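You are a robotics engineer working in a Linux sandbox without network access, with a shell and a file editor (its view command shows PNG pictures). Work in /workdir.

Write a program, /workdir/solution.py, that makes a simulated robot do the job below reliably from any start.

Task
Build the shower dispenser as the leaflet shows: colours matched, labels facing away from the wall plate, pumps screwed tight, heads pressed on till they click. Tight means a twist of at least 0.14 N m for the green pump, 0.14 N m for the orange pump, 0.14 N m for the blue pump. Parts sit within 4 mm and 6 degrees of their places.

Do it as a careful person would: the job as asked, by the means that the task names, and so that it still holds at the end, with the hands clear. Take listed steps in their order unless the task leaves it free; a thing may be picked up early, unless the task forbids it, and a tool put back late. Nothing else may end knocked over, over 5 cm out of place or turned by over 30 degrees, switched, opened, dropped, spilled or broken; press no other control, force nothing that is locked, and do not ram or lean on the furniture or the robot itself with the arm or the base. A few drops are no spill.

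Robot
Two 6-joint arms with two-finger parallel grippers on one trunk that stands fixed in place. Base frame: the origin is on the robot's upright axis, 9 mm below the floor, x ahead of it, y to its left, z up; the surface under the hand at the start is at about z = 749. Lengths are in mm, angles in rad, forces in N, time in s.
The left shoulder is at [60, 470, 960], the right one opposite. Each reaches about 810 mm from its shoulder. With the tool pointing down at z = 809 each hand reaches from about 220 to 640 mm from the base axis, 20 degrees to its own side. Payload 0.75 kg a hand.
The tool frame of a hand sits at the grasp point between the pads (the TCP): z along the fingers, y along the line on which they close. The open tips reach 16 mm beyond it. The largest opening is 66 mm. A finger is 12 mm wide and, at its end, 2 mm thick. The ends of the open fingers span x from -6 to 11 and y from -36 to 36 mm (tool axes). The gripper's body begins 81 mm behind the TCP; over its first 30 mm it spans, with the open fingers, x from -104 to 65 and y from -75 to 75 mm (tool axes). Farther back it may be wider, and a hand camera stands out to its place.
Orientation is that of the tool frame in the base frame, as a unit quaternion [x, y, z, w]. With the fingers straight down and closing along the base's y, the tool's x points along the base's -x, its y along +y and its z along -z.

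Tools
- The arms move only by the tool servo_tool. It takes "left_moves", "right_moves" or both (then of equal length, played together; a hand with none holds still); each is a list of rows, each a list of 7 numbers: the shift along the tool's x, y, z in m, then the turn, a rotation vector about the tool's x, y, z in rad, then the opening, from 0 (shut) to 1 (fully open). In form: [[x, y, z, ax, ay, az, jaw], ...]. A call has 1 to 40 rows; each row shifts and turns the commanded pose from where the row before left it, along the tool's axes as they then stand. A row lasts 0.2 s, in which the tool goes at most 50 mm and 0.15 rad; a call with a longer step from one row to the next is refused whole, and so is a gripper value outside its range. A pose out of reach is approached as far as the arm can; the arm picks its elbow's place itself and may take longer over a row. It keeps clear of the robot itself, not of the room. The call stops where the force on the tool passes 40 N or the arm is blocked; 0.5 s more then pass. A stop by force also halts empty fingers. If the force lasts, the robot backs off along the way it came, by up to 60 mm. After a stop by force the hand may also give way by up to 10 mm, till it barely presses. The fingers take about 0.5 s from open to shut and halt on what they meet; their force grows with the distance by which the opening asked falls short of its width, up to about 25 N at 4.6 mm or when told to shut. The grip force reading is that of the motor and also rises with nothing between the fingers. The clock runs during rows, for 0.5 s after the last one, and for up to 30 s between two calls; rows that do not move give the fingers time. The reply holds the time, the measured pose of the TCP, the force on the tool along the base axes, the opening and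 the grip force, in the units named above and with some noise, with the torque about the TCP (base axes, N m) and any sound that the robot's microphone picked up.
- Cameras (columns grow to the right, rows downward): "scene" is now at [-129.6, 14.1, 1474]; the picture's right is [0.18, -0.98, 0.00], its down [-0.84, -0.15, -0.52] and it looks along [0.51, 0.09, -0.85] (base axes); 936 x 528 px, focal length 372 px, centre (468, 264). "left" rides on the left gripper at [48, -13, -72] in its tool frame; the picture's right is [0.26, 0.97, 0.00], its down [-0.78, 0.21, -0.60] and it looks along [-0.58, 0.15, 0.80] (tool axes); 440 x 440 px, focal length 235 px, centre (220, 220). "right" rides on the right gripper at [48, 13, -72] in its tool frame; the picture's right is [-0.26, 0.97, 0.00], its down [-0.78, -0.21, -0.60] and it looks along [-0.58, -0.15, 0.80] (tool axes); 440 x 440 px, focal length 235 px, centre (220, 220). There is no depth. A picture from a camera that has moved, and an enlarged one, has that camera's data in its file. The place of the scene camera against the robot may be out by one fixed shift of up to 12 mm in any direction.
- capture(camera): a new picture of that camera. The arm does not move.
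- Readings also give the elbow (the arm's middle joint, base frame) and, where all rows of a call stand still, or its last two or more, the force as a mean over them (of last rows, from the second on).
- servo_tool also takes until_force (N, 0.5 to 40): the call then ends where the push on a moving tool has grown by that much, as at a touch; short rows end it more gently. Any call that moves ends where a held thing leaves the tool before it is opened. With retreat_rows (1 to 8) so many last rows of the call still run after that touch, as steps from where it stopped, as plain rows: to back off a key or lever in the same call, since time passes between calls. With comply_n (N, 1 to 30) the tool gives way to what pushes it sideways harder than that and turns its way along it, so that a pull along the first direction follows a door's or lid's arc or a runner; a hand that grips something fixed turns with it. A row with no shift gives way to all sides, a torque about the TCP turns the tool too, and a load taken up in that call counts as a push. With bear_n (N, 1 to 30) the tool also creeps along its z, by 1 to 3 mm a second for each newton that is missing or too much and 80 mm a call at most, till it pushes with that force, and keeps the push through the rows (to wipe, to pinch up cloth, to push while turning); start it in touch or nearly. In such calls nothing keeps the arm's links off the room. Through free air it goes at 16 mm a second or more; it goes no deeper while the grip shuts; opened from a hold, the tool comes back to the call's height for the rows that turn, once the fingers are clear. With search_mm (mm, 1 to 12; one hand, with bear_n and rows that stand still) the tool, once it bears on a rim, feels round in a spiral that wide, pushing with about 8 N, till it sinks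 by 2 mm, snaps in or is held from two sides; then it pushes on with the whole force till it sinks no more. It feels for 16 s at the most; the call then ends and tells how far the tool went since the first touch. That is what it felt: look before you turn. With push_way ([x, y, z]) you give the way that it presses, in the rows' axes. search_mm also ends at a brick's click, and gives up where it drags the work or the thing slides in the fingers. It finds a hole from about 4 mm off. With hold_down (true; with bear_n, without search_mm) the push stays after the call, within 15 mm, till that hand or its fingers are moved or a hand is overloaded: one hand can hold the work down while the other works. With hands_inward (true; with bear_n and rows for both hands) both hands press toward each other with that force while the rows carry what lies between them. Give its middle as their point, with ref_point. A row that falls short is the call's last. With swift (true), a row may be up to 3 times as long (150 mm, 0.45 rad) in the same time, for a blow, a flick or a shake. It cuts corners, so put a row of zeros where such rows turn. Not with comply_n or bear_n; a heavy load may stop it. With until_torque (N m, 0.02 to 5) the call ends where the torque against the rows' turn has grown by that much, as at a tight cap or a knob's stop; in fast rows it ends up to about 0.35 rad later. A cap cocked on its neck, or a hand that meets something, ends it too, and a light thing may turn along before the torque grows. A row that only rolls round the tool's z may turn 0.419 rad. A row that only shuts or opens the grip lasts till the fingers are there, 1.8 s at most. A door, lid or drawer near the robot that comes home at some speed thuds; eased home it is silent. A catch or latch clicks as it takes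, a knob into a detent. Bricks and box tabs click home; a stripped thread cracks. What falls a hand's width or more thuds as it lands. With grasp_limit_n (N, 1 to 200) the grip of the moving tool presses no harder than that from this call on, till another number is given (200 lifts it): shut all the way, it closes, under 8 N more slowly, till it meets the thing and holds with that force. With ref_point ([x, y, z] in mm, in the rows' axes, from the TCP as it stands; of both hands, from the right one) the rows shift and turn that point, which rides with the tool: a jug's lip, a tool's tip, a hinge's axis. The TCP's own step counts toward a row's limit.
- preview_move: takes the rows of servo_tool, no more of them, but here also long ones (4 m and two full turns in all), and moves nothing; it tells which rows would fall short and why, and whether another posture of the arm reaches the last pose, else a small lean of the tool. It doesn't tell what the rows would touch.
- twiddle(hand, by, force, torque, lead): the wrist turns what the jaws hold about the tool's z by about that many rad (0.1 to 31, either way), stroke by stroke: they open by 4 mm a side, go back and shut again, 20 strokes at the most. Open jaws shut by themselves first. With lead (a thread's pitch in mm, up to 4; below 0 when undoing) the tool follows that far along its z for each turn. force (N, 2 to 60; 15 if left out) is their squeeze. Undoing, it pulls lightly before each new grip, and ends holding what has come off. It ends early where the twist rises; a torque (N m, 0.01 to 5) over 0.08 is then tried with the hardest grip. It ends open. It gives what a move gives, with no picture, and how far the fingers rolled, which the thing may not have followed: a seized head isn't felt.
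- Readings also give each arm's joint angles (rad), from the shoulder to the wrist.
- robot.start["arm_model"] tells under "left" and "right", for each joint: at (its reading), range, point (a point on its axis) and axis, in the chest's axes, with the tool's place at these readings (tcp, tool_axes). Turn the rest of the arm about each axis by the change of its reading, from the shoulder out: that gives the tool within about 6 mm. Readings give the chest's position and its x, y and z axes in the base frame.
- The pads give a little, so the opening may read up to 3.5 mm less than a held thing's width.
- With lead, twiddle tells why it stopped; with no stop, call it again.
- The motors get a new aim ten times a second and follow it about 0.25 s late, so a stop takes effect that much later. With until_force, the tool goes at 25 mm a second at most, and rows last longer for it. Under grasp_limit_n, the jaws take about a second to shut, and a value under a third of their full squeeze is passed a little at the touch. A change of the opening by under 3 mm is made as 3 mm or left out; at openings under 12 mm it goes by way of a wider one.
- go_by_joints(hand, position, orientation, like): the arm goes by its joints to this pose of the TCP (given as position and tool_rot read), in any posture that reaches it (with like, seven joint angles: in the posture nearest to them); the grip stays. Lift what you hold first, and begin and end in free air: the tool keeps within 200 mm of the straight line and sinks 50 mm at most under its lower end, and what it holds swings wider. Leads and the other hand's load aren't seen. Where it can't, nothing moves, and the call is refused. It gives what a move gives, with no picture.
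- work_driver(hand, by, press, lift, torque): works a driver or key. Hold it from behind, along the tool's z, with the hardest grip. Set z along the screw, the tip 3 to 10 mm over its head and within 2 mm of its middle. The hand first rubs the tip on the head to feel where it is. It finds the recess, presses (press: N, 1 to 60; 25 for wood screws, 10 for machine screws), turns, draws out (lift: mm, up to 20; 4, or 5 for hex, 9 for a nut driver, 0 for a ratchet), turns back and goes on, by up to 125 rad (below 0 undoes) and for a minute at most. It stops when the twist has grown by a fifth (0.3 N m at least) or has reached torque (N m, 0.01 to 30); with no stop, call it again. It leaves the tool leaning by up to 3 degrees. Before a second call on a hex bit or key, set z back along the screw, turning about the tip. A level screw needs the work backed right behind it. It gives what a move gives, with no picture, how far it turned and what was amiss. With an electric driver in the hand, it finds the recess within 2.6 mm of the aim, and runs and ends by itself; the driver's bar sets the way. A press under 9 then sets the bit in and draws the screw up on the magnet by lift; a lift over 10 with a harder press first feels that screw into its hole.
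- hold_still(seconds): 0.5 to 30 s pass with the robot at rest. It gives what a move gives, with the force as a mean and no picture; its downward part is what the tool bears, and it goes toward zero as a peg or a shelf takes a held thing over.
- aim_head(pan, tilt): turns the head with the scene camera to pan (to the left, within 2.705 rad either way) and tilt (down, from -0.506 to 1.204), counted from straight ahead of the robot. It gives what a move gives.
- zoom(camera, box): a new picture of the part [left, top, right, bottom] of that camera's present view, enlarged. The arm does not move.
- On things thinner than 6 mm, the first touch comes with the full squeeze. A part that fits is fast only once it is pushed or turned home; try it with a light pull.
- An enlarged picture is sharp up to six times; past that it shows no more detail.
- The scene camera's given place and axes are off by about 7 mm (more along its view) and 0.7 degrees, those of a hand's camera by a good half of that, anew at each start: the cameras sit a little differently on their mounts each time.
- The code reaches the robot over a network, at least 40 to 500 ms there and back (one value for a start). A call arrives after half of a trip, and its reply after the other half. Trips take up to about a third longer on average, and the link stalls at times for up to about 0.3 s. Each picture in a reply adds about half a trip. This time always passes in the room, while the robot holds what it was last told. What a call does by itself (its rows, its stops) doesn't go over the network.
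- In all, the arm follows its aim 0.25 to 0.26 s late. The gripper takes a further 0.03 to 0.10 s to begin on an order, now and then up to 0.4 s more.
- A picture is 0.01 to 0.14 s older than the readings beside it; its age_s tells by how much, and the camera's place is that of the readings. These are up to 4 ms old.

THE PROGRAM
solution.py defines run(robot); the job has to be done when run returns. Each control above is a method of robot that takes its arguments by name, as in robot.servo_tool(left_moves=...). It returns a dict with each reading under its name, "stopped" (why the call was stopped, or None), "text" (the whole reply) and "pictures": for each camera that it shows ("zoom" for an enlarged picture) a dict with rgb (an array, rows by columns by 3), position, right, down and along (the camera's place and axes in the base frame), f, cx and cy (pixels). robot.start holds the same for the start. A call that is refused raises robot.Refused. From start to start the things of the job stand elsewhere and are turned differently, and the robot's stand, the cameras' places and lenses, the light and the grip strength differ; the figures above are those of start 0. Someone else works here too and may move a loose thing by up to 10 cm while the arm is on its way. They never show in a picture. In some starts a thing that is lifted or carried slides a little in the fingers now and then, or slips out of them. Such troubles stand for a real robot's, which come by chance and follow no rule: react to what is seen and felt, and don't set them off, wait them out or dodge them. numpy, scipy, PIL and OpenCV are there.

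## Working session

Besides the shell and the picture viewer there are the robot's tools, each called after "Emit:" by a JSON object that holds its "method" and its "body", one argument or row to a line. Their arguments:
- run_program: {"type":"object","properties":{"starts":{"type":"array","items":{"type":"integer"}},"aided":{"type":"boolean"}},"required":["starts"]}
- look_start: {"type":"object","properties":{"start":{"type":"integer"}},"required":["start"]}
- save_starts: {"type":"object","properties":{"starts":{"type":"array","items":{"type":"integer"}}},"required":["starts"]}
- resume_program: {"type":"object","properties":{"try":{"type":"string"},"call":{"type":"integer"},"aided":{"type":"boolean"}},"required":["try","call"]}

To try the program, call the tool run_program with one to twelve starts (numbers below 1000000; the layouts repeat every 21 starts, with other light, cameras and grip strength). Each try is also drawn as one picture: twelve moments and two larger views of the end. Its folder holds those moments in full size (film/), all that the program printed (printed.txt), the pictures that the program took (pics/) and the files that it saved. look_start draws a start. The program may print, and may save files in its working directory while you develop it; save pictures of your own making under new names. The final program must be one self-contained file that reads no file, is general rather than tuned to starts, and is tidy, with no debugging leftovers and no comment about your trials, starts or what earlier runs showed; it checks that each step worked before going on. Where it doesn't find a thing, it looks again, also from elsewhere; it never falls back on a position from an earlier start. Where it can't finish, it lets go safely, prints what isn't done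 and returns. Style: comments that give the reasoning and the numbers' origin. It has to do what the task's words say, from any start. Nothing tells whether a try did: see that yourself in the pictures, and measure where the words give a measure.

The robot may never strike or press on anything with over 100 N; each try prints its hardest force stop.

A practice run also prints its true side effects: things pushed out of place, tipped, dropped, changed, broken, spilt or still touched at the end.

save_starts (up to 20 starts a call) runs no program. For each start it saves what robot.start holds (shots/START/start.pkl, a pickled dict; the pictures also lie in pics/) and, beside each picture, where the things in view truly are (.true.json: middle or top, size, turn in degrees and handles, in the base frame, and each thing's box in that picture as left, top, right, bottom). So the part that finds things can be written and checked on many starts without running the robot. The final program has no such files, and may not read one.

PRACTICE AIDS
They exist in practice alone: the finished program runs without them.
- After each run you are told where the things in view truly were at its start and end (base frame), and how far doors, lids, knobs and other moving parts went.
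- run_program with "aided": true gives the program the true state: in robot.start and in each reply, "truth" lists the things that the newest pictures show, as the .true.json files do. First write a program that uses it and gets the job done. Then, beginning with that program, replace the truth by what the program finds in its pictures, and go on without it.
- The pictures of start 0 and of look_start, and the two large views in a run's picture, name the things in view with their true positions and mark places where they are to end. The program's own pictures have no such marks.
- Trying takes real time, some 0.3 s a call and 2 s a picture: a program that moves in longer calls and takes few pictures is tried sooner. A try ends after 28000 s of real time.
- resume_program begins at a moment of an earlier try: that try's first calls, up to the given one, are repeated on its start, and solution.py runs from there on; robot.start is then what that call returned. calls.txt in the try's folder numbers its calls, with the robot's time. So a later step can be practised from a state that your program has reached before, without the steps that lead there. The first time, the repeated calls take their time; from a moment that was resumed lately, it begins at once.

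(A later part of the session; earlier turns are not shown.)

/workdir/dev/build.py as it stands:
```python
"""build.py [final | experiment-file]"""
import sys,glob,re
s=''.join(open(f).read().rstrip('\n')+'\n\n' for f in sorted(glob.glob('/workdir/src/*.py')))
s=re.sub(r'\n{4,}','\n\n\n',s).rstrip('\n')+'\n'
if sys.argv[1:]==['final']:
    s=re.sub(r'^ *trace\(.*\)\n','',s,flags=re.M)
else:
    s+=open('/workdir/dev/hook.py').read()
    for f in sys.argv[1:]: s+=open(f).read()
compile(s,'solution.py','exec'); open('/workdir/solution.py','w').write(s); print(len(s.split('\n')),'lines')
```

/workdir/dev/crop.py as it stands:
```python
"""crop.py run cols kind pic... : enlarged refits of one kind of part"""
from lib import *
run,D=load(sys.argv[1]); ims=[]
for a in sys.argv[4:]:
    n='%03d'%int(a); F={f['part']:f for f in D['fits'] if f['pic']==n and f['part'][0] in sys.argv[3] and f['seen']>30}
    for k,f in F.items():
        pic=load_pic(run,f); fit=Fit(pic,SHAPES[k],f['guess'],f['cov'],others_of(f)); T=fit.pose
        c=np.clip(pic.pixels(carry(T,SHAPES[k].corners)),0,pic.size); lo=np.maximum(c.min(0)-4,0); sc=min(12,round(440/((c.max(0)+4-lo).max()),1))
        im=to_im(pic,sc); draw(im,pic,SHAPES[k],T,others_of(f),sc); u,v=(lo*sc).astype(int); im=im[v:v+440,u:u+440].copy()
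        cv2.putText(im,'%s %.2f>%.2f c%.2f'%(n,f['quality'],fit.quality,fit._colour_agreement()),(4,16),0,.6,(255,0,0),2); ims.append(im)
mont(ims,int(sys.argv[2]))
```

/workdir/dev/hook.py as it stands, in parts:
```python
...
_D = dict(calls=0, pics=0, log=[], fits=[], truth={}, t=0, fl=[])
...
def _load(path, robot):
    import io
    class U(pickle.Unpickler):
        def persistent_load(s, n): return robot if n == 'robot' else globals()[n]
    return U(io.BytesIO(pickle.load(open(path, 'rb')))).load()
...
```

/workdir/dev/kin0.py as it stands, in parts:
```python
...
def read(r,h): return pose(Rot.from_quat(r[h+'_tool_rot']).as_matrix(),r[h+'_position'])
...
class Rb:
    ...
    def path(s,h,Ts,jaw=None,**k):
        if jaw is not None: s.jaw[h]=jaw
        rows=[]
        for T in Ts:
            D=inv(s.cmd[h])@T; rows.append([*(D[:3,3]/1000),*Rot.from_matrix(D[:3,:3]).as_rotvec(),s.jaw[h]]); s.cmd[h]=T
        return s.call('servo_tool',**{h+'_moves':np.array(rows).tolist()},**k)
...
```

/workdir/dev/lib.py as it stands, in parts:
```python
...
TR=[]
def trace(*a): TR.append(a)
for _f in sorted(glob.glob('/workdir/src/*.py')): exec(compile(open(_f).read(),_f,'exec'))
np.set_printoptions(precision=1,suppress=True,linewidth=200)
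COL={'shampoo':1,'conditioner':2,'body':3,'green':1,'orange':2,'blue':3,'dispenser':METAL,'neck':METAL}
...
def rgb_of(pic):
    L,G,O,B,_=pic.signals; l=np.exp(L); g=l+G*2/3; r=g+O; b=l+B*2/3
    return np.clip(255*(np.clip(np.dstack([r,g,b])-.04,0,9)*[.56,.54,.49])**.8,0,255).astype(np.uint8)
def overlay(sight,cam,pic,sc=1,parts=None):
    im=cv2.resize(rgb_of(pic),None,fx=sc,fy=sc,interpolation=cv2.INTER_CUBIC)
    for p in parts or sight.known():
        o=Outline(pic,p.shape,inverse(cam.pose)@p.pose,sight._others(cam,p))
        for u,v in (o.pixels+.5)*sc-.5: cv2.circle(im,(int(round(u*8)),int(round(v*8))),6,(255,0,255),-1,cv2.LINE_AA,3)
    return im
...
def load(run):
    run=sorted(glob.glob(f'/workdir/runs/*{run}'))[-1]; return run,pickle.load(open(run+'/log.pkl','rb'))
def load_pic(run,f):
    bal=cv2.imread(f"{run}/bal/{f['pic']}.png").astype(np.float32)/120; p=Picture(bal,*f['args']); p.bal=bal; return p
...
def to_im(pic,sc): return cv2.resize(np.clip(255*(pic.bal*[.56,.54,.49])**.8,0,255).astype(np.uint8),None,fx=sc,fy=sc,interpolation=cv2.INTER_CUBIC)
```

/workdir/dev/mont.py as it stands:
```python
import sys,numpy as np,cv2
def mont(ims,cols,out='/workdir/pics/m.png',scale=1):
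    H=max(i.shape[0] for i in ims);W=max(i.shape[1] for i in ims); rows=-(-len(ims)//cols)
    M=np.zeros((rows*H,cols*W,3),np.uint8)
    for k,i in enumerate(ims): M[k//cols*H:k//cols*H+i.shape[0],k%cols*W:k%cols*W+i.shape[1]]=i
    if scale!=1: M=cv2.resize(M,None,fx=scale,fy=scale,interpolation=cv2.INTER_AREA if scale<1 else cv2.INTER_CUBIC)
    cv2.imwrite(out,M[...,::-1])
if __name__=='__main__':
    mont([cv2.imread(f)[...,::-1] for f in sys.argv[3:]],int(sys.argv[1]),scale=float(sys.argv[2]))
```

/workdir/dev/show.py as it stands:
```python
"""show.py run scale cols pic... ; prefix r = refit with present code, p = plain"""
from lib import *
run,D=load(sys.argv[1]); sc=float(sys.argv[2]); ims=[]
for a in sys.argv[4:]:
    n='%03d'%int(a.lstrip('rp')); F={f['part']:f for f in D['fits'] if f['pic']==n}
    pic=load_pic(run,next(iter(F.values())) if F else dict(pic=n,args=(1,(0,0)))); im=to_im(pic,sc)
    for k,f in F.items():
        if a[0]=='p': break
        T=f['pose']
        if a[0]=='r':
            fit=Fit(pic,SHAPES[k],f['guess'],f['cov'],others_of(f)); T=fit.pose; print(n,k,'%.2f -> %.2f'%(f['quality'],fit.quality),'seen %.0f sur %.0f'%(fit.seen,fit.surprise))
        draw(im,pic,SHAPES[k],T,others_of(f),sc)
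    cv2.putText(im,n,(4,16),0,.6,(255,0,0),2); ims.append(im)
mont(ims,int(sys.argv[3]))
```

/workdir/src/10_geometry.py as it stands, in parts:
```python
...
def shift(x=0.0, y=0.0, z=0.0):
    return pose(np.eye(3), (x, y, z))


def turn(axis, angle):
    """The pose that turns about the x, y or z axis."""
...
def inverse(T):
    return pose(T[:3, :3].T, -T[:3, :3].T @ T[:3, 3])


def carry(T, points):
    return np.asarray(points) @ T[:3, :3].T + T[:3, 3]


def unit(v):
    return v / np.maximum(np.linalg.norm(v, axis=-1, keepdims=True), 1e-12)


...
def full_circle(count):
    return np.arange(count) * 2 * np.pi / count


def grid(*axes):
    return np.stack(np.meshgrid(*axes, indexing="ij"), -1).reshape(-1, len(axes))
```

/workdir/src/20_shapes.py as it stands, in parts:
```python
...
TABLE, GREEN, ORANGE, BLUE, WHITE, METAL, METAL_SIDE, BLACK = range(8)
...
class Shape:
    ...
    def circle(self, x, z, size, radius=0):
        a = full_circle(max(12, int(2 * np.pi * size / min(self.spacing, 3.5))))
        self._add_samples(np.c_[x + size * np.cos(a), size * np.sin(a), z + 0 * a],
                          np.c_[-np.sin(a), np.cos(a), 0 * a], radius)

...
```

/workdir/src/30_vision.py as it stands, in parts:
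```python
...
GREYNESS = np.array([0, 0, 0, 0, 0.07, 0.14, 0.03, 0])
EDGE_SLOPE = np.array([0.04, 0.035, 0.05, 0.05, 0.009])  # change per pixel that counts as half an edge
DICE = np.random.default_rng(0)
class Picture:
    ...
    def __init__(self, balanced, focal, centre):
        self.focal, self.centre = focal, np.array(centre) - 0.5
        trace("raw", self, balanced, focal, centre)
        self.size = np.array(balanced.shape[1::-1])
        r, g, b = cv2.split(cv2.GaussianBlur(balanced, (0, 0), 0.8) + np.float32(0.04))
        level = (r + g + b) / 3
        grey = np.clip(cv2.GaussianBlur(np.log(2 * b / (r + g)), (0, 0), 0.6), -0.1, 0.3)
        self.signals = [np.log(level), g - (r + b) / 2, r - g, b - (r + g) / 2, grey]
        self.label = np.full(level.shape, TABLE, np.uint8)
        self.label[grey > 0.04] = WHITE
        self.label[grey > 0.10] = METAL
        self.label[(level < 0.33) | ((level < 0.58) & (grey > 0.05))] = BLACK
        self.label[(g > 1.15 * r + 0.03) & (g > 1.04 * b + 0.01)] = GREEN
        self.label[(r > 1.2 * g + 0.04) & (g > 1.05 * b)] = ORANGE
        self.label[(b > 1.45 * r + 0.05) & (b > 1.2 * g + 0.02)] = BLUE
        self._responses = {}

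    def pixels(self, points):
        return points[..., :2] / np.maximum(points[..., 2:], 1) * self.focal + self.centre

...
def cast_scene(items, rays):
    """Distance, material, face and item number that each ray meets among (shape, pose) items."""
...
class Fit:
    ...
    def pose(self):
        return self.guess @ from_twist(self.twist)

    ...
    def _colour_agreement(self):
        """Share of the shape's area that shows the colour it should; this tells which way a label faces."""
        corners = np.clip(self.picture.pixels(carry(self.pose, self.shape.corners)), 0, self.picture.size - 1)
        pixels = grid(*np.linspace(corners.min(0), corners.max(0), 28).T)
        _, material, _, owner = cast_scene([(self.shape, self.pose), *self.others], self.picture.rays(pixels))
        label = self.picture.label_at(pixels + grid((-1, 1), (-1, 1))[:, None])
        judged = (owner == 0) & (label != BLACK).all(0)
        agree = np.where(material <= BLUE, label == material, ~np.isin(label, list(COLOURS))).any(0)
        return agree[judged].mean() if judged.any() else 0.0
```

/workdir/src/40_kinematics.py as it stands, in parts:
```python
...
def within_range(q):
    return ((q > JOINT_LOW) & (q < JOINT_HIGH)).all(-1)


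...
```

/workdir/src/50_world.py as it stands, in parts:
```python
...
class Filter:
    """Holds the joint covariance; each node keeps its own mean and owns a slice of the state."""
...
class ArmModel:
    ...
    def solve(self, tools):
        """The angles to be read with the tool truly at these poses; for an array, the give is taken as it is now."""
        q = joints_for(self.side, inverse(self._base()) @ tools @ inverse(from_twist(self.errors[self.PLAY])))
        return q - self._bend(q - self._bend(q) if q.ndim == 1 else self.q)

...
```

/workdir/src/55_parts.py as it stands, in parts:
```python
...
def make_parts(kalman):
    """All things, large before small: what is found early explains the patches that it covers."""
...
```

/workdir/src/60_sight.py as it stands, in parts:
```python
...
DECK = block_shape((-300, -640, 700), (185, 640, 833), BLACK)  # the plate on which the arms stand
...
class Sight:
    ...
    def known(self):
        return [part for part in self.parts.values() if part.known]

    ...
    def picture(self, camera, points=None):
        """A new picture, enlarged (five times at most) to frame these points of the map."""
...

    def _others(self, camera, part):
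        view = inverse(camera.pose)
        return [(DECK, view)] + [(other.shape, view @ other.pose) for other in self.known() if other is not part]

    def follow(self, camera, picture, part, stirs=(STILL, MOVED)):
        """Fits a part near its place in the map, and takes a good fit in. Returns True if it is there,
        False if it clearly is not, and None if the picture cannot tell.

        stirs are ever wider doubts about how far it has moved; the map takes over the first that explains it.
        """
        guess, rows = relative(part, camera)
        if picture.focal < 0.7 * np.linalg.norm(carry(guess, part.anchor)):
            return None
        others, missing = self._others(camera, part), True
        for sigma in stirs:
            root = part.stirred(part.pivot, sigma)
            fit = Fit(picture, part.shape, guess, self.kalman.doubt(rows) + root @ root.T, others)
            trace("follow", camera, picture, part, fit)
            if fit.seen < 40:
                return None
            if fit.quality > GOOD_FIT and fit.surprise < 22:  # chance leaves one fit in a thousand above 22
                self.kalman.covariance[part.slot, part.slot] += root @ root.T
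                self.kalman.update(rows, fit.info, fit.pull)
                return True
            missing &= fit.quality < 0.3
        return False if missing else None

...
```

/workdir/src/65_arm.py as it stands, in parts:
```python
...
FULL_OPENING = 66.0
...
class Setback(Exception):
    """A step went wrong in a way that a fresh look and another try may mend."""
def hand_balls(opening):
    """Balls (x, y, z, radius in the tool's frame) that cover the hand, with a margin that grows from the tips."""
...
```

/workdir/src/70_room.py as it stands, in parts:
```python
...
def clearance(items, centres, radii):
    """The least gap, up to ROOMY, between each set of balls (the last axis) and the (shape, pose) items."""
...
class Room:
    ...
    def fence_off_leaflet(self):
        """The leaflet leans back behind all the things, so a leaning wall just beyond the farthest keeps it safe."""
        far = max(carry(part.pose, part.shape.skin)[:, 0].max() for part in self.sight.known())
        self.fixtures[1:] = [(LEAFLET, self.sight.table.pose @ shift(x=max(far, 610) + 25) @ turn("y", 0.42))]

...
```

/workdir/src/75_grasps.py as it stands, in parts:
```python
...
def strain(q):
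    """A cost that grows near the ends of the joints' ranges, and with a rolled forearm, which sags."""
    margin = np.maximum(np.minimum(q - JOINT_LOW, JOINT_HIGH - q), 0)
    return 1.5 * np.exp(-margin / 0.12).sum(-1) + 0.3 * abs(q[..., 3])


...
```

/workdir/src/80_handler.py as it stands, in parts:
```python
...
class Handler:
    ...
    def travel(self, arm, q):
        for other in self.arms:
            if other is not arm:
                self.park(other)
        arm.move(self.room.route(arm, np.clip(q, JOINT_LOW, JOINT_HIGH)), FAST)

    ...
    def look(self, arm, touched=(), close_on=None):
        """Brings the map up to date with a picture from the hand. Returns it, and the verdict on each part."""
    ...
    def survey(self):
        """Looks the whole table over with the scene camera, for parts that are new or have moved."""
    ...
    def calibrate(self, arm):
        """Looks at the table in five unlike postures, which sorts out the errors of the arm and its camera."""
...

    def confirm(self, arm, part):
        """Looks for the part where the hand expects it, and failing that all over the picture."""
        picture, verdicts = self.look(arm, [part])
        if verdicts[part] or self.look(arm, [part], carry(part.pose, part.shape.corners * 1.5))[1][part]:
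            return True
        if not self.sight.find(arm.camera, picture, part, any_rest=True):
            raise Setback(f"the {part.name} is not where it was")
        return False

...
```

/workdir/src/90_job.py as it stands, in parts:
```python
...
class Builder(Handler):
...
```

View /workdir/pics/m.png

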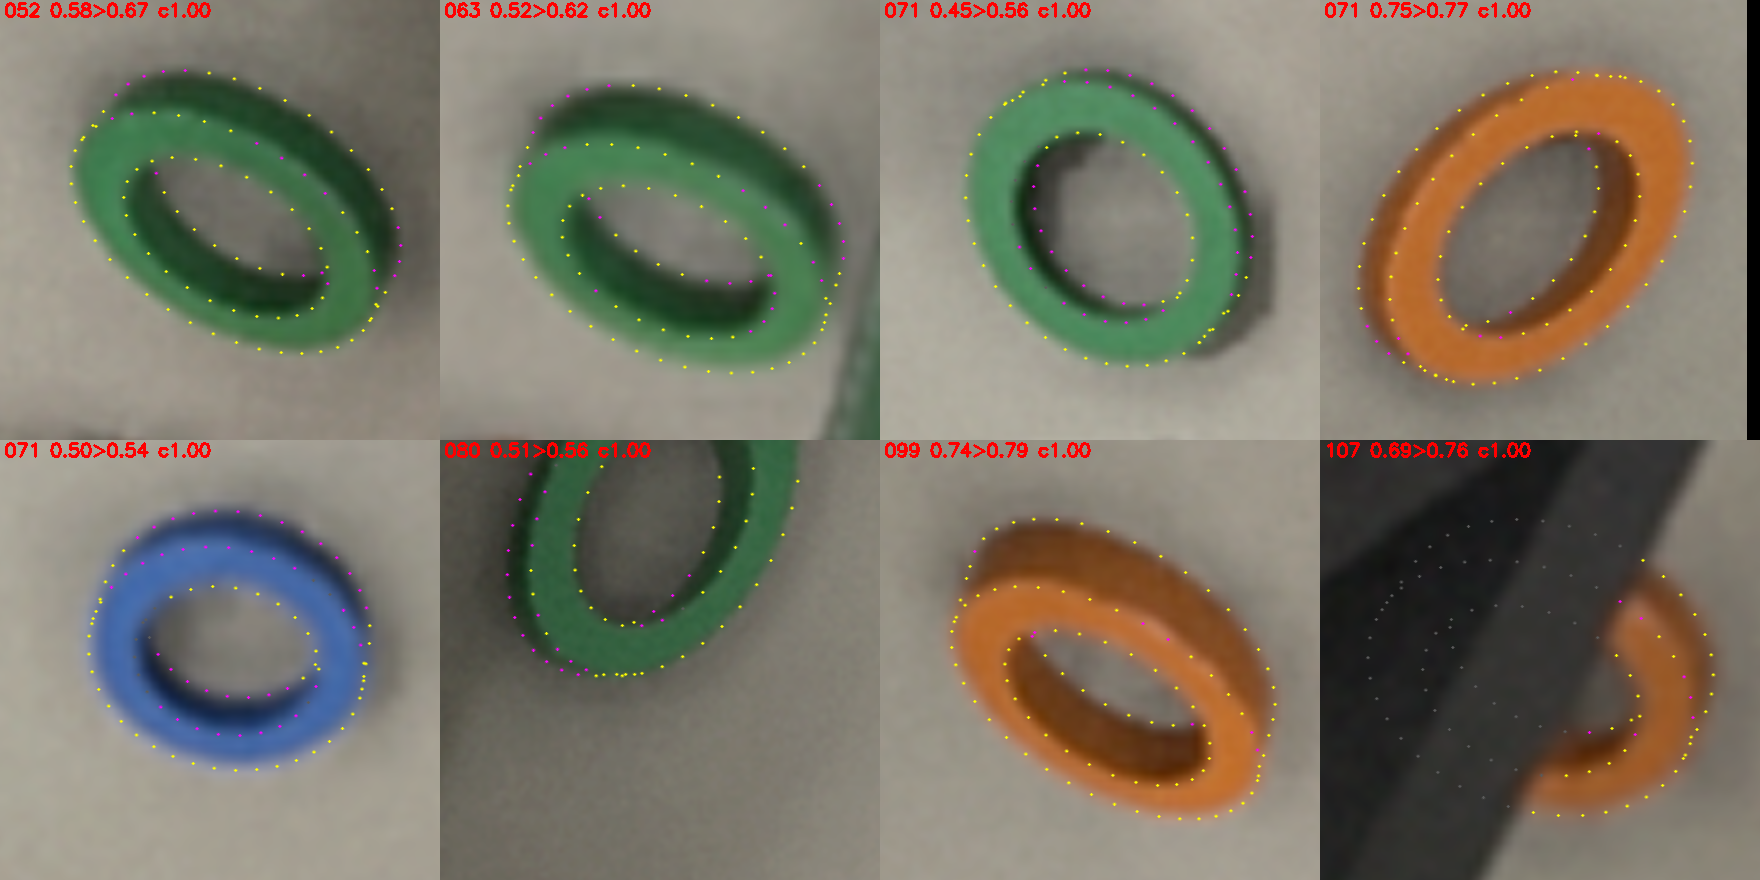

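```bash
cd /workdir && python3 - <<'E'
p='/workdir/src/30_vision.py'; s=open(p).read()
s=s.replace('''        self.signals = [np.log(level), g - (r + b) / 2, r - g, b - (r + g) / 2, grey]''','''        # Each colour's signal is about zero on that plastic, lit or shaded, and lower on everything else.
        self.signals = [np.log(level), 0.66 * g - (r + b) / 2, 0.42 * r - (g + b) / 2, 0.48 * b - (r + g) / 2, grey]''')
s=s.replace("EDGE_SLOPE = np.array([0.04, 0.035, 0.05, 0.05, 0.009])","EDGE_SLOPE = np.array([0.04, 0.035, 0.05, 0.05, 0.009])")
open(p,'w').write(s)
p='/workdir/dev/lib.py'; s=open(p).read()
s=s.replace("def trace(*a): TR.append(a)","def trace(*a):\n    if a[0]=='raw': a[1].bal=a[2]\n    else: TR.append(a)").replace("cv2.resize(rgb_of(pic),None,fx=sc,fy=sc,interpolation=cv2.INTER_CUBIC)","to_im(pic,sc)")
open(p,'w').write(s)
E
python3 dev/show.py 008_start0 1.4 3 r44 r52 r63 r69 r71 r80;  python3 dev/crop.py 008_start0 4 collar,bracket 44 52 63 69 71 80 99 107
```

```text
044 ('bracket', 5) 0.64 -> 0.63 seen 54 sur 0
044 ('pump', 2) 0.61 -> 0.57 seen 65 sur 1
052 ('bottle', 2) 0.41 -> 0.66 seen 84 sur 0
052 ('plate', 5) 0.71 -> 0.79 seen 174 sur 1
052 ('collar', 1) 0.58 -> 0.81 seen 235 sur 0
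052 ('bracket', 5) 0.56 -> 0.57 seen 140 sur 1
063 ('bottle', 1) 0.72 -> 0.79 seen 292 sur 9
063 ('plate', 5) 0.72 -> 0.78 seen 100 sur 1
063 ('collar', 1) 0.52 -> 0.79 seen 236 sur 0
069 ('plate', 5) 0.70 -> 0.76 seen 233 sur 1
069 ('bottle', 1) 0.79 -> 0.73 seen 246 sur 1
069 ('bracket', 5) 0.15 -> 0.24 seen 141 sur 1
071 ('bracket', 5) 0.49 -> 0.25 seen 133 sur 1
071 ('collar', 1) 0.45 -> 0.78 seen 241 sur 0
071 ('collar', 2) 0.75 -> 0.81 seen 245 sur 5
071 ('collar', 3) 0.50 -> 0.81 seen 229 sur 0
071 ('bottle', 2) 0.79 -> 0.80 seen 213 sur 1
080 ('bottle', 2) 0.48 -> 0.56 seen 270 sur 0
080 ('bottle', 3) 0.51 -> 0.65 seen 174 sur 1
080 ('plate', 5) 0.66 -> 0.68 seen 113 sur 1
080 ('collar', 1) 0.51 -> 0.79 seen 154 sur 0
080 ('bracket', 5) 0.61 -> 0.66 seen 46 sur 3
```

View /workdir/pics/m.png

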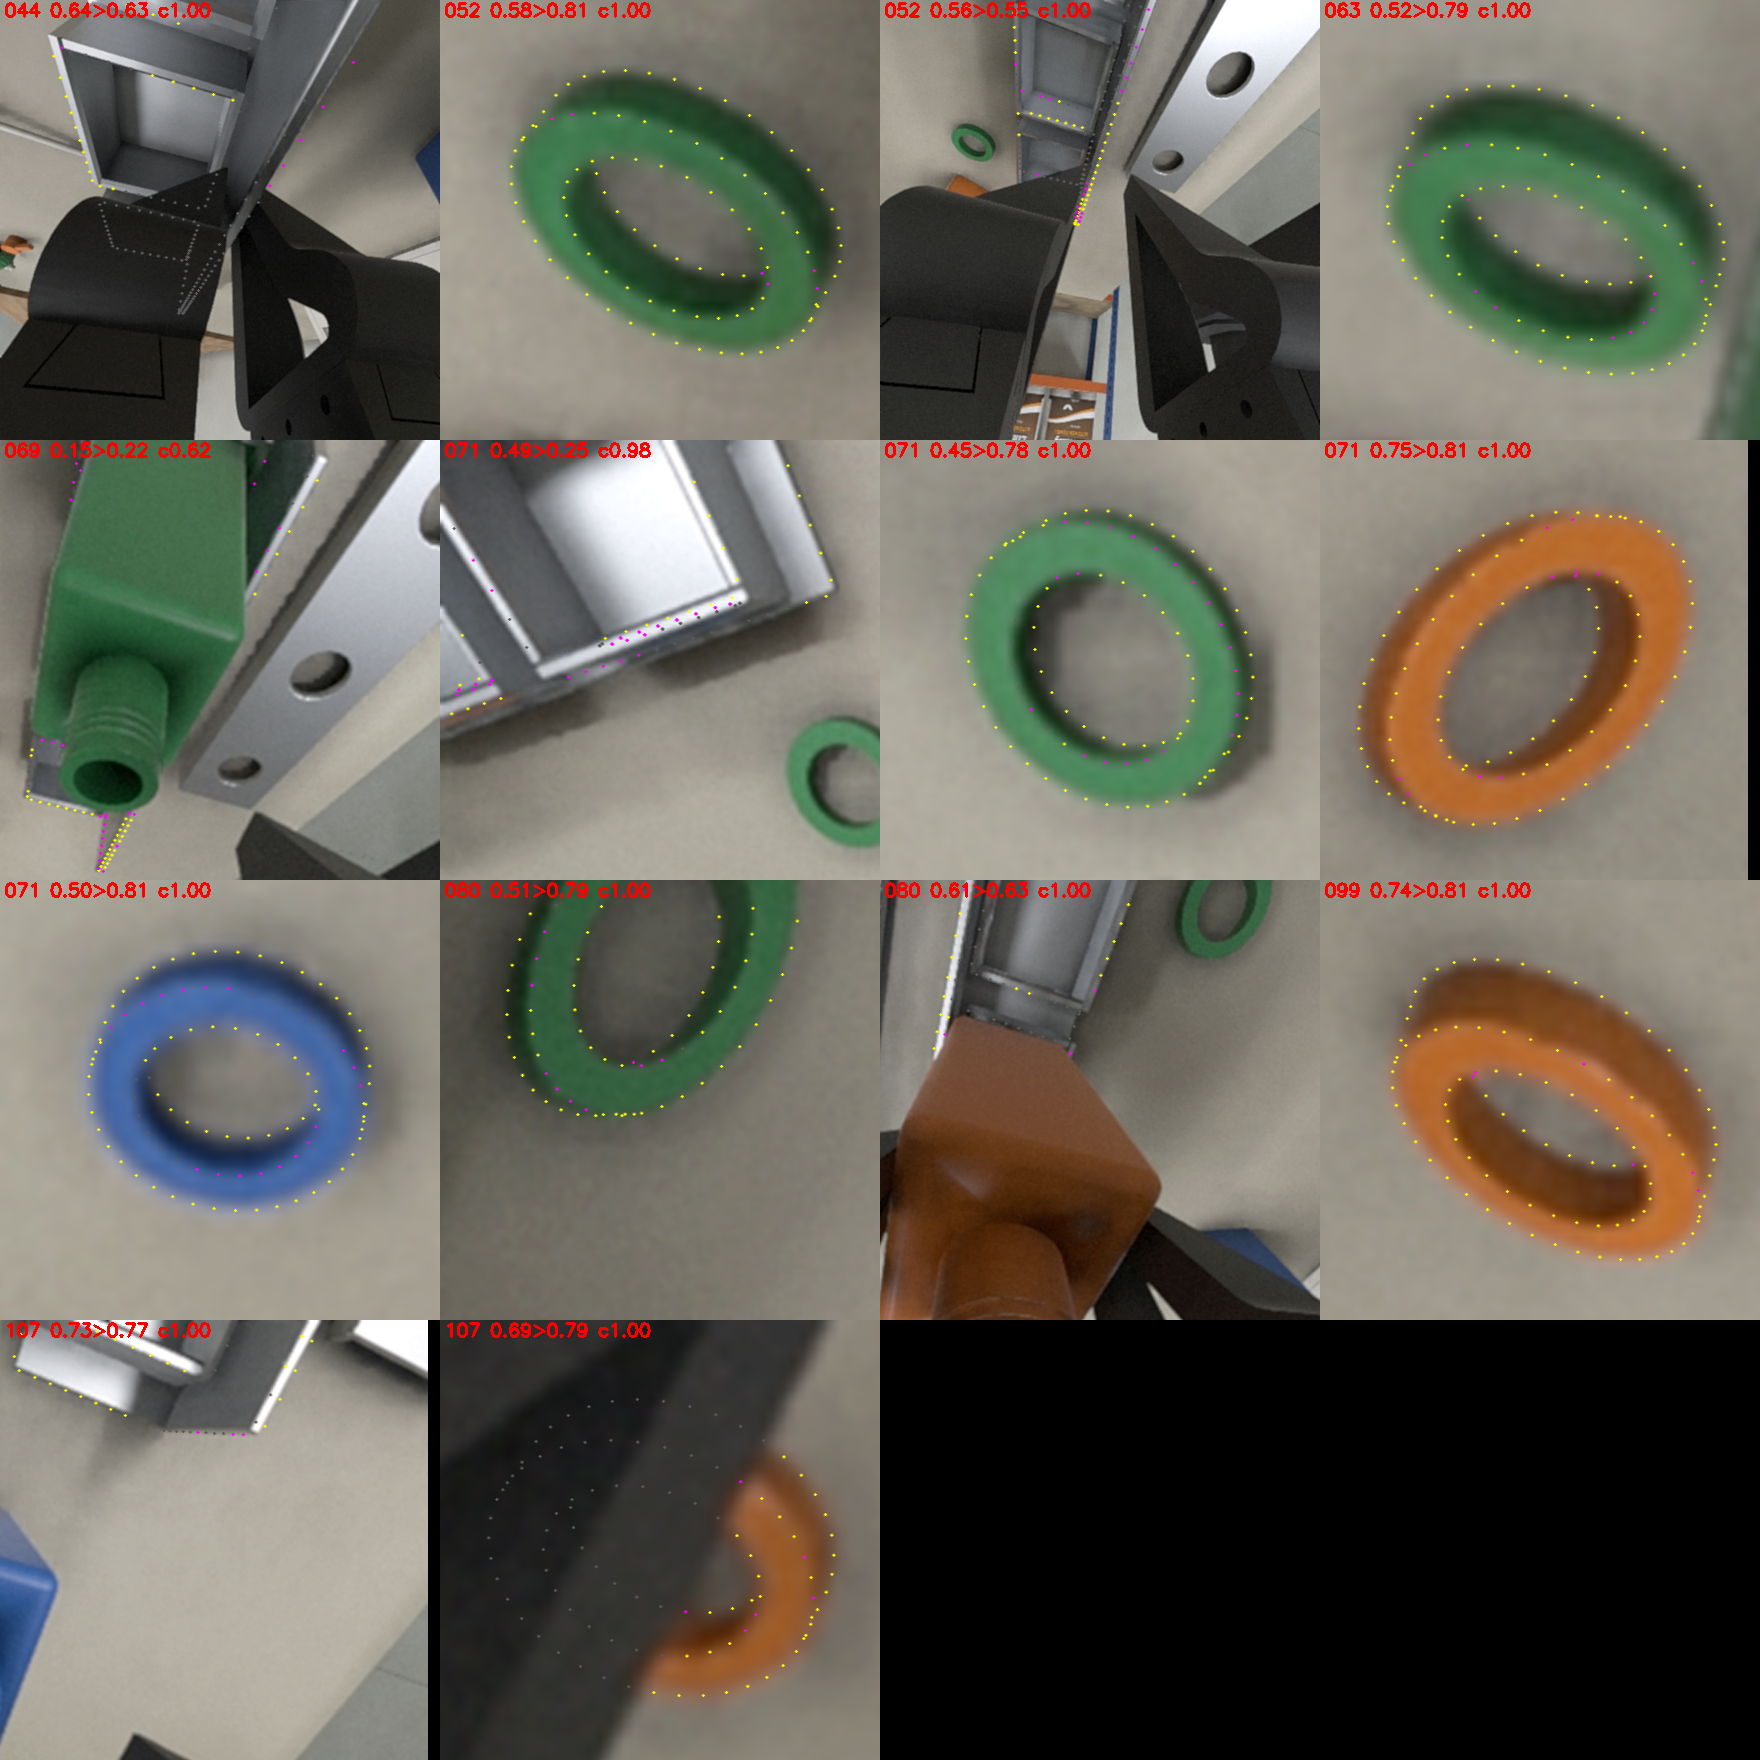

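```bash
cd /workdir && python3 - <<'E'
p='/workdir/src/30_vision.py'; s=open(p).read()
s=s.replace('''        judged = (owner == 0) & (label != BLACK).all(0)
''','''        judged = (owner == 0) & (label != BLACK).all(0) & (material != METAL_SIDE)
''').replace("return agree[judged].mean() if judged.any() else 0.0","return (agree[judged].sum() + 2) / (judged.sum() + 3)")
open(p,'w').write(s)
p='/workdir/src/60_sight.py'; s=open(p).read()
s=s.replace('''        if picture.focal < 0.7 * np.linalg.norm(carry(guess, part.anchor)):''','''        if picture.focal < 0.55 * np.linalg.norm(carry(guess, part.anchor)):  # pixels a mm''')
s=s.replace('''    def _others(self''','''    def unhidden(self, eye, points, *ignored):
        """Which points have none of the known things between them and the eye."""
        view = shift(*-eye)
        items = [(DECK, view)] + [(part.shape, view @ part.pose) for part in self.known() if part not in ignored]
        return cast_scene(items, unit(points - eye))[0] > np.linalg.norm(points - eye, axis=1) - 3

    def _others(self''')
open(p,'w').write(s)
p='/workdir/src/65_arm.py'; s=open(p).read()
s+='''
    def framed(self, points):
        """Which points, given in the camera's frame, are in its picture and not behind the open fingers."""
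        fingers = hand_balls(FULL_OPENING)
        fingers = fingers[fingers[:, 2] > -50]
        centres = carry(inverse(self.camera.local), fingers[:, :3])
        clear = (centres ** 2).sum(1) - (unit(points) @ centres.T) ** 2 > fingers[:, 3] ** 2
        return clear.all(-1) & (abs(points[..., :2]).max(-1) * self.camera.focal < points[..., 2] * self.camera.size[0] / 2.1)
'''
open(p,'w').write(s)
p='/workdir/src/80_handler.py'; s=open(p).read()
s=s.replace('''    def confirm(self''','''    def view(self, points, distance, shunned=(), arms=None):
        """Takes a hand to where its camera sees most of these points, away from the shunned eyes. Returns the arm."""
        middle, options = points.mean(0), []
        attitudes = np.array([turn("z", a) @ turn("y", np.pi - tilt) @ turn("z", roll)
                              for a, tilt, roll in grid(full_circle(12), (0.15, 0.55, 0.95), full_circle(8))])
        for arm in arms or self.arms:
            # The middle is to show above the fingertips, a quarter of the way down the picture.
            tools = attitudes.copy()
            tools[:, :3, 3] = middle - tools[:, :3, :3] @ carry(arm.camera.local, distance * unit(np.array([0, -0.35, 1])))
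            q = arm.model.solve(tools)
            costs = strain(q) + 0.5 * np.linalg.norm((q - arm.q) * (2, 1, 1, 1, 1, 0.6), axis=1)
            options += [(costs[k], arm, tools[k]) for k in np.flatnonzero(within_range(q))]
        balls, items, best = hand_balls(FULL_OPENING), self.room.items(), (np.inf, None, None)
        for cost, arm, tool in sorted(options, key=lambda option: option[0]):
            eye, centres = tool @ arm.camera.local, carry(tool, balls[:, :3])
            cost += sum(6 * np.exp(-np.linalg.norm(eye[:3, 3] - old) / (0.5 * distance)) for old in shunned)
            if (cost < best[0] and (centres[:, 2] - balls[:, 3]).min() > self.table.pose[2, 3] + 25
                    and clearance(items, centres, balls[:, 3]) > 25):
                seen = arm.framed(carry(inverse(eye), points)) & self.sight.unhidden(eye[:3, 3], points)
                best = min(best, (cost + 10 * (1 - seen.mean()), arm, tool), key=lambda option: option[0])
        _, arm, tool = best
        if arm is None:
            raise Setback("no hand can get a view")
        arm.jaw = FULL_OPENING
        self.travel(arm, arm.model.solve(tool))
        return arm

    def confirm(self''')
open(p,'w').write(s)
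p='/workdir/dev/hook.py'; s=open(p).read()
s+='''
def resume(robot, path):
    H = _load('/workdir/runs/' + path, robot); _D['H'] = H; _D['calls'] = int(path[-7:-4]); _D['G'] = np.eye(4)
    for p, q in zip(H.parts.values(), make_parts(Filter()).values()): p.shape = q.shape
    return H
'''
open(p,'w').write(s)
E
cat > dev/e1.py <<'E'
def experiment(robot):
    H=Builder(robot); H.survey(); H.room.fence_off_leaflet()
    for a in H.arms[::-1]: H.calibrate(a)
    for key,n,d in ((('bracket',METAL),12,210),(('plate',METAL),7,200),(('bottle',ORANGE),6,190),(('collar',BLUE),4,140),(('pump',ORANGE),7,160),(('head',GREEN),5,140),(('rack',WHITE),7,260)):
        p=H.parts[key]; eyes=[]
        for k in range(n):
            pts=carry(p.pose,p.shape.skin[::max(1,len(p.shape.skin)//60)])
            a=H.view(pts,d,eyes); eyes.append(a.camera.pose[:3,3])
            H.look(a); H.look(a,close_on=carry(p.pose,p.anchor+(p.shape.corners-p.shape.middle)*(.4 if p.shape.reach>60 else 1.1)))
E
python3 dev/build.py dev/e1.py
```

```text
1827 lines
```

Emit:
{"method": "run_program", "body": {
  "starts": [6,11],
  "aided": true
}}

```text
start 6: the program ran to its end; ended at 409 s after 187 calls; force stops 0; side effects: none; picture: runs/009_start6/film.png
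truly, at the start (base frame, mm): dispenser bracket middle [432.0, -138.0, 780.0], turned 84.0 degrees; shampoo bottle middle [619.0, 394.0, 817.0], turned 81.0 degrees; green collar middle [396.0, 253.0, 749.0], turned -141.0 degrees; conditioner bottle middle [300.0, 318.0, 817.0], turned -113.0 degrees; orange collar middle [571.0, 150.0, 749.0], turned 139.0 degrees; body wash bottle middle [539.0, 53.0, 817.0], turned 176.0 degrees; blue collar middle [527.0, -74.0, 749.0], turned 174.0 degrees; neck plate middle [292.0, 74.0, 753.0], turned 85.0 degrees; green pump middle [344.0, -174.0, 756.0], turned 137.0 degrees; green pump head middle [385.0, -324.0, 754.0], turned 13.0 degrees; orange pump middle [459.0, -463.0, 756.0], turned -47.0 degrees; orange pump head middle [407.0, -461.0, 754.0], turned 91.0 degrees; blue pump middle [633.0, -337.0, 757.0], turned 157.0 degrees; blue pump head middle [383.0, 68.0, 754.0], turned 95.0 degrees
truly, at the end (base frame, mm): dispenser bracket middle [432.0, -138.0, 780.0], turned 84.0 degrees; shampoo bottle middle [619.0, 394.0, 817.0], turned 81.0 degrees; green collar middle [396.0, 253.0, 749.0], turned -141.0 degrees; conditioner bottle middle [300.0, 318.0, 817.0], turned -113.0 degrees; orange collar middle [571.0, 150.0, 749.0], turned 139.0 degrees; body wash bottle middle [539.0, 53.0, 817.0], turned 176.0 degrees; blue collar middle [514.0, -140.0, 749.0], turned 172.0 degrees; neck plate middle [292.0, 74.0, 753.0], turned 85.0 degrees; green pump middle [344.0, -174.0, 756.0], turned 137.0 degrees; green pump head middle [385.0, -324.0, 754.0], turned 13.0 degrees; orange pump middle [459.0, -463.0, 756.0], turned -47.0 degrees; orange pump head middle [407.0, -461.0, 754.0], turned 91.0 degrees; blue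 pump middle [633.0, -337.0, 757.0], turned 157.0 degrees; blue pump head middle [383.0, 68.0, 754.0], turned 95.0 degrees

start 11: the program ran to its end; ended at 411 s after 187 calls; force stops 0; side effects: none; picture: runs/009_start11/film.png
truly, at the start (base frame, mm): dispenser bracket middle [462.0, 2.0, 769.0], turned 166.0 degrees; shampoo bottle middle [575.0, 156.0, 806.0], turned 62.0 degrees; green collar middle [450.0, 404.0, 738.0], turned -26.0 degrees; conditioner bottle middle [620.0, 275.0, 806.0], turned -9.0 degrees; orange collar middle [450.0, 280.0, 738.0], turned -116.0 degrees; body wash bottle middle [397.0, 189.0, 806.0], turned -67.0 degrees; blue collar middle [342.0, 282.0, 738.0], turned -44.0 degrees; neck plate middle [276.0, 30.0, 742.0], turned -96.0 degrees; green pump middle [553.0, -484.0, 745.0], turned -141.0 degrees; green pump head middle [418.0, -479.0, 743.0], turned 164.0 degrees; orange pump middle [391.0, -222.0, 745.0], turned 139.0 degrees; orange pump head middle [444.0, -230.0, 743.0], turned -86.0 degrees; blue pump middle [358.0, -229.0, 745.0], turned 118.0 degrees; blue pump head middle [566.0, -134.0, 743.0], turned 18.0 degrees
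truly, at the end (base frame, mm): dispenser bracket middle [462.0, 2.0, 769.0], turned 166.0 degrees; shampoo bottle middle [575.0, 156.0, 806.0], turned 62.0 degrees; green collar middle [450.0, 404.0, 738.0], turned -26.0 degrees; conditioner bottle middle [620.0, 275.0, 806.0], turned -9.0 degrees; orange collar middle [450.0, 280.0, 738.0], turned -116.0 degrees; body wash bottle middle [397.0, 189.0, 806.0], turned -67.0 degrees; blue collar middle [342.0, 282.0, 738.0], turned -44.0 degrees; neck plate middle [276.0, 30.0, 742.0], turned -96.0 degrees; green pump middle [553.0, -484.0, 745.0], turned -141.0 degrees; green pump head middle [387.0, -412.0, 743.0], turned 175.0 degrees; orange pump middle [391.0, -222.0, 745.0], turned 139.0 degrees; orange pump head middle [444.0, -230.0, 743.0], turned -86.0 degrees; blue pump middle [358.0, -229.0, 745.0], turned 118.0 degrees; blue pump head middle [566.0, -134.0, 743.0], turned 18.0 degrees; dispenser leaflet middle [764.0, -72.0, 866.0], turned -78.0 degrees
```

```bash
cd /workdir && grep look runs/009_start6/trace.txt | cut -c1-150 | awk 'NR<=22 || NR%6==0' ; python3 dev/show.py 009_start6 1 4 $(grep look runs/009_start6/trace.txt | awk 'NR>11 && NR<=27{print $1}')
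```

```text
 12     9   look s +gbo:0.88 +obo:0.69 +bbo:0.73 +ra:0.79 +br:0.80 +pl:0.77 +gpu:0.79 +opu:0.72 +bpu:0.81 +gco:0.84 +oco:0.85 +bco:0.85 +ghe:0.83 +ohe
 14    27   look r ra:0.81 gpu:0.83!12 opu:0.70 bpu:0.62 ghe:0.85 ohe:0.76!21
 16    32   look r ra:0.79 br:0.77 gpu:0.80 bco:0.85 ghe:0.82
 18    35   look r br:0.45 br:0.45 pl:0.79 gpu:0.79 bco:0.74 ghe:0.83
 20    42   look r bbo:0.84 br:0.37 br:0.45 bco:0.78 bhe:0.85
 22    45   look r ra:0.36 ra:0.35 br:0.39 br:0.35 gpu:0.79 opu:0.79 bpu:0.79 ohe:0.80
 25    54   look l gbo:0.85 obo:0.86 gco:0.74
 27    59   look l obo:0.79 bbo:0.88 pl:0.80 gco:0.81 oco:0.82 bhe:0.85
 29    61   look l obo:0.84 pl:0.72 gco:0.79 oco:0.77 bhe:0.82
 31    69   look l bbo:0.77 br:0.30 br:0.34 bhe:0.78
 33    72   look l gbo:0.60 gco:0.69 oco:0.71
 36    81   look r br:0.46 br:0.49 gpu:0.61 bco:0.85 ghe:0.76 ohe:0.82
 37    81   look r br:0.30 br:0.32 gpu:0.45 gpu:0.55
 39    86   look r br:0.52 br:0.54 gpu:0.77 ghe:0.80
 40    86   look r br:0.47 br:0.48 gpu:0.57
 42    95   look r bbo:0.42 bbo:0.47 br:0.40 br:0.34 gpu:0.48 gpu:0.48 bco:0.82 bhe:0.50 bhe:0.48
 43    95   look r br:0.40!15 br:0.42
 45    99   look r bbo:0.84 br:0.72 pl:0.25 pl:0.39 gpu:0.79 bco:0.70
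 46    99   look r br:0.78 bco:0.84
 49   111   look l ra:0.57 br:0.68 gpu:0.76 bco:0.82 ghe:0.51 ghe:0.49
 50   111   look l br:0.72 ghe:0.67
 52   116   look l bbo:0.59 ra:0.71 br:0.67 gpu:0.78 bco:0.64 ghe:0.81
 56   129   look r br:0.74 pl:0.52 pl:0.30!18 gpu:0.60 ghe:0.85 ohe:0.69
 68   166   look l br:0.34!18 br:0.49 gpu:0.72 ghe:0.77
 78   188   look r bbo:0.81 br:0.64 pl:0.82 oco:0.69 bco:0.67 bhe:0.87
 88   213   look l bbo:0.67 br:0.51 br:0.50 pl:0.80 oco:0.62 bco:0.72 bhe:0.81
 97   228   look l obo:0.86 pl:0.84 bhe:0.75
106   245   look l obo:0.83 pl:0.75 gco:0.75
115   263   look l obo:0.72 pl:0.77 gco:0.79 bhe:0.81
125   287   look r bbo:0.79 br:0.36 br:0.37 bco:0.00 bco:0.00!13 bhe:0.86 LOST ['bco']
134   303   look r ra:0.49!23 ra:0.70 opu:0.64 bpu:0.56 ghe:0.00 ghe:0.00 ohe:0.84 LOST ['ghe']
143   324   look r gpu:0.67 opu:0.62 ghe:0.85 ohe:0.83
152   343   look r opu:0.63 ghe:0.82 ohe:0.42 ohe:0.40
161   359   look r gpu:0.71 ghe:0.81
171   381   look r ra:0.45 ra:0.47 opu:0.73 bpu:0.78 ghe:0.84 ohe:0.78
180   398   look r ra:0.76 opu:0.81 bpu:0.76
```

View /workdir/pics/m.png

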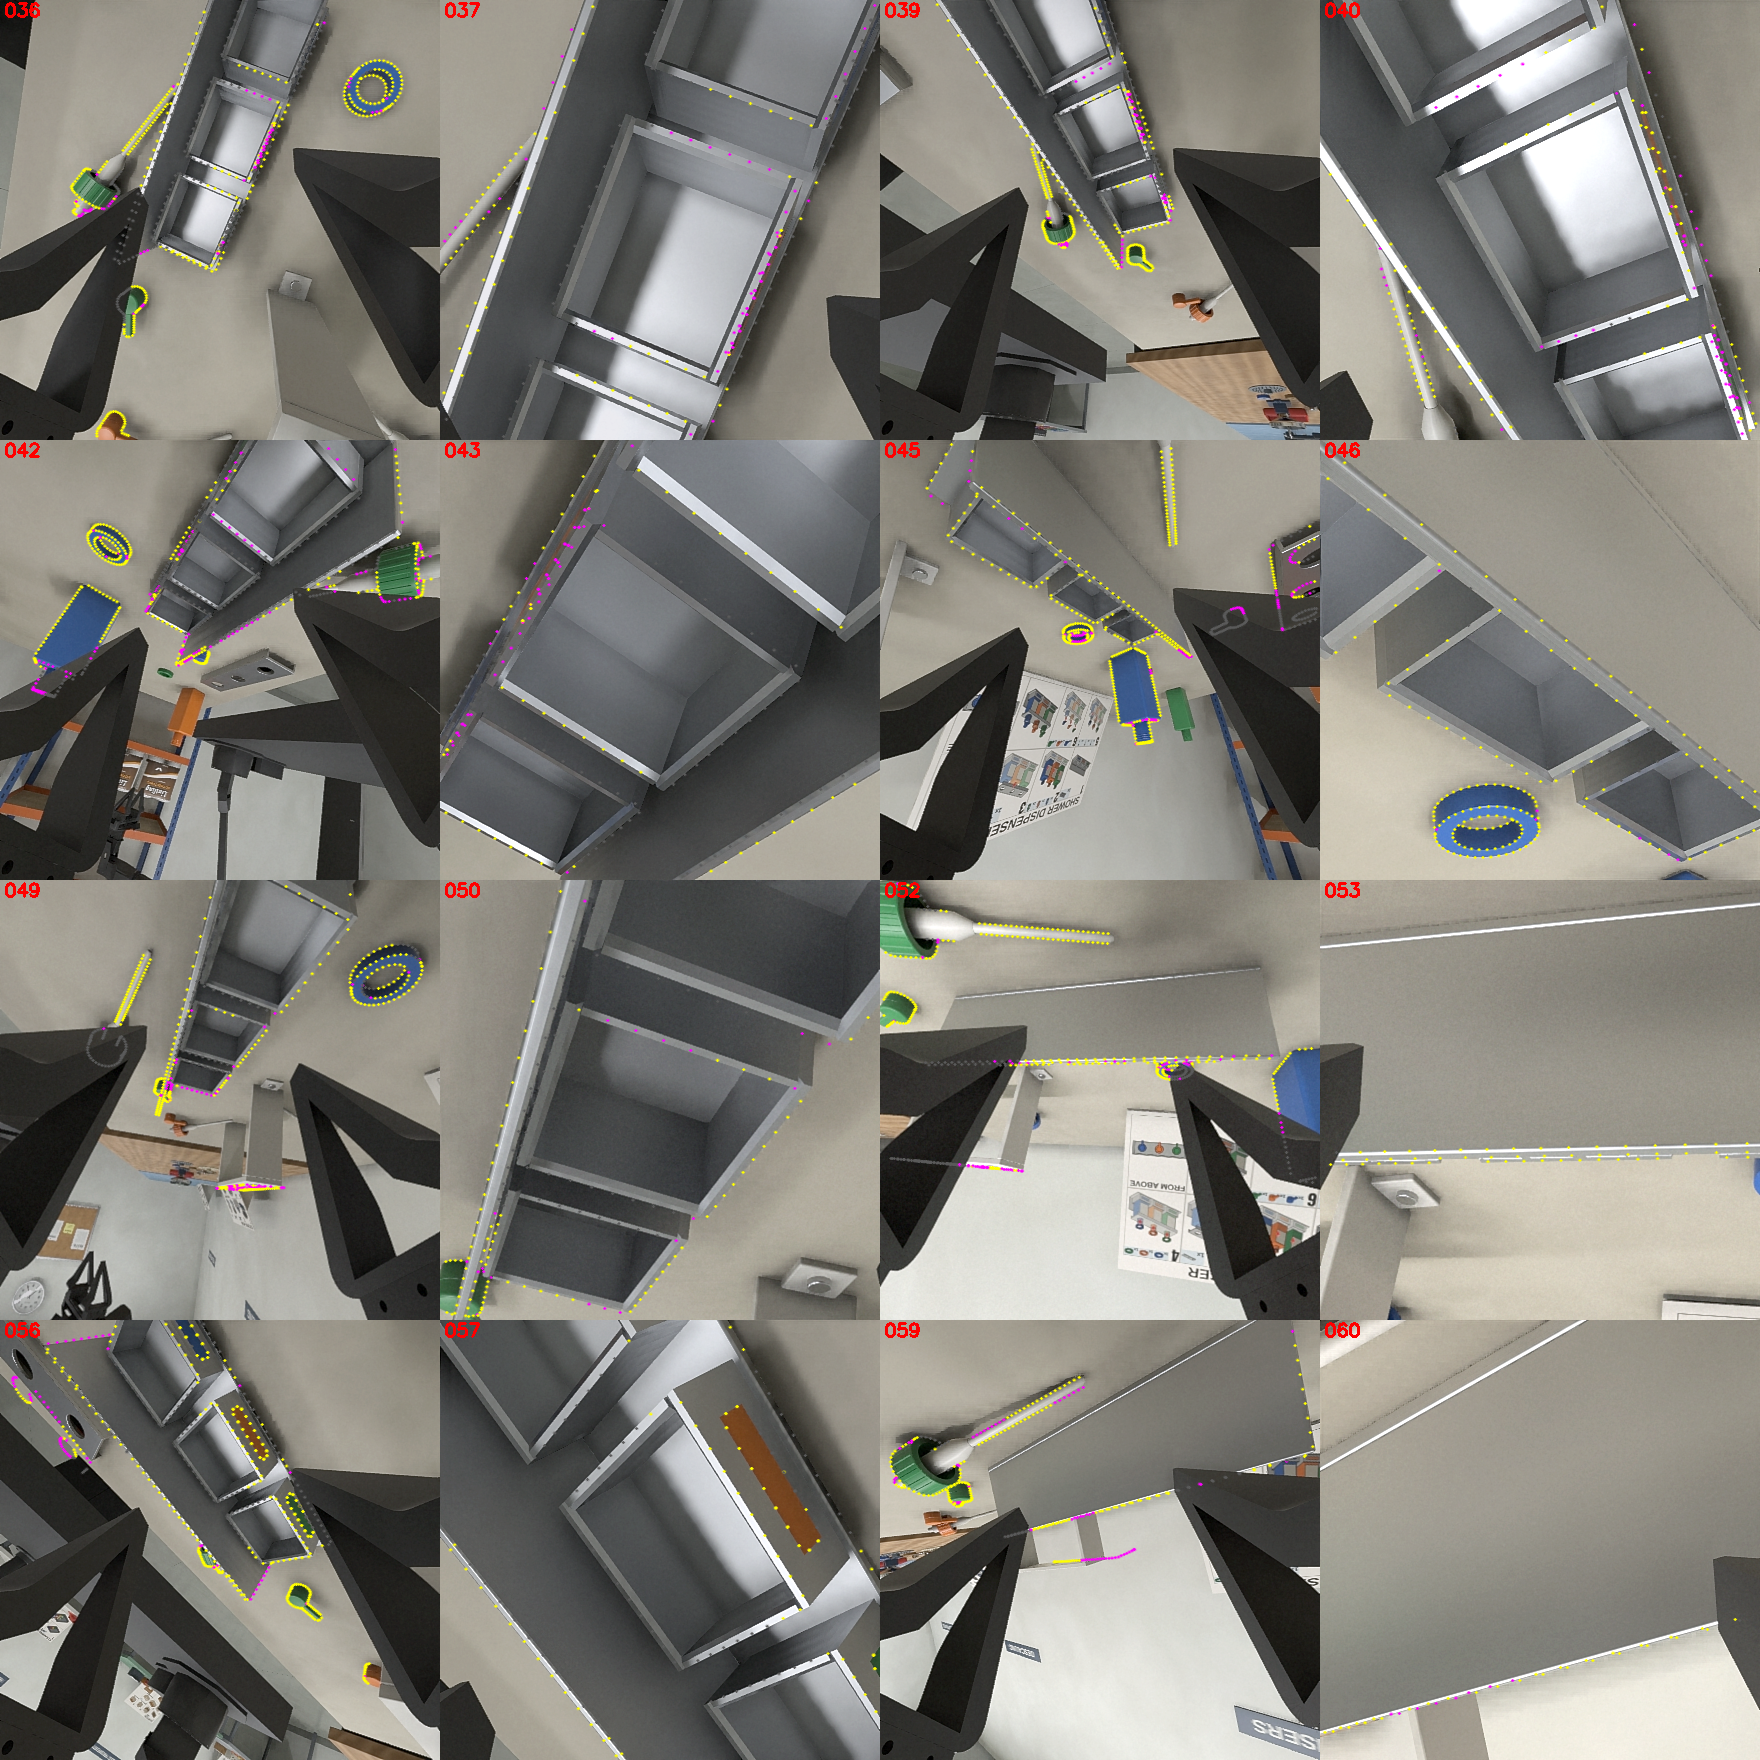

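```bash
cd /workdir && cat > dev/t11.py <<'E'
from lib import *
exec(open('dev/hook.py').read().split('def _dump')[1].join(['def _dump','']).split('_init =')[0])
_Logged=type('x',(),{})
run,D=load('008_start0'); H=_load(sorted(glob.glob(run+'/state*'))[-1],None); arm=H.arms[0]
print(arm.camera.local[:3,3]); ims=[]
for n,op in ((71,66),(80,45.3),(52,16.2),(44,3.2),(69,58.3)):
    f=[f for f in D['fits'] if f['pic']=='%03d'%n][0]; pic=load_pic(run,f); im=to_im(pic,1.4); im=np.clip(im*1.5,0,255).astype(np.uint8)
    B=hand_balls(op); C=carry(inverse(arm.camera.local),B[:,:3]); k=B[:,2]>-70
    rays=pic.rays(grid(np.arange(616),np.arange(616))[:,::-1]/1.4)
    m=((C[k]**2).sum(1)-(rays@C[k].T)**2<B[k,3]**2).any(1).reshape(616,616).astype(np.uint8)
    im[cv2.morphologyEx(m,cv2.MORPH_GRADIENT,np.ones((2,2),np.uint8))>0]=(255,0,255)
    for s in(-1,1):
        for x in(-6,0,6):
            u,v=(pic.pixels(carry(inverse(arm.camera.local),(x,s*op/2,16)))+.5)*1.4; cv2.circle(im,(int(u),int(v)),2,(255,255,0),-1)
    ims.append(im)
mont(ims,3)
E
python3 dev/t11.py
```

```text
[ 48.7 -14.9 -71.1]
```

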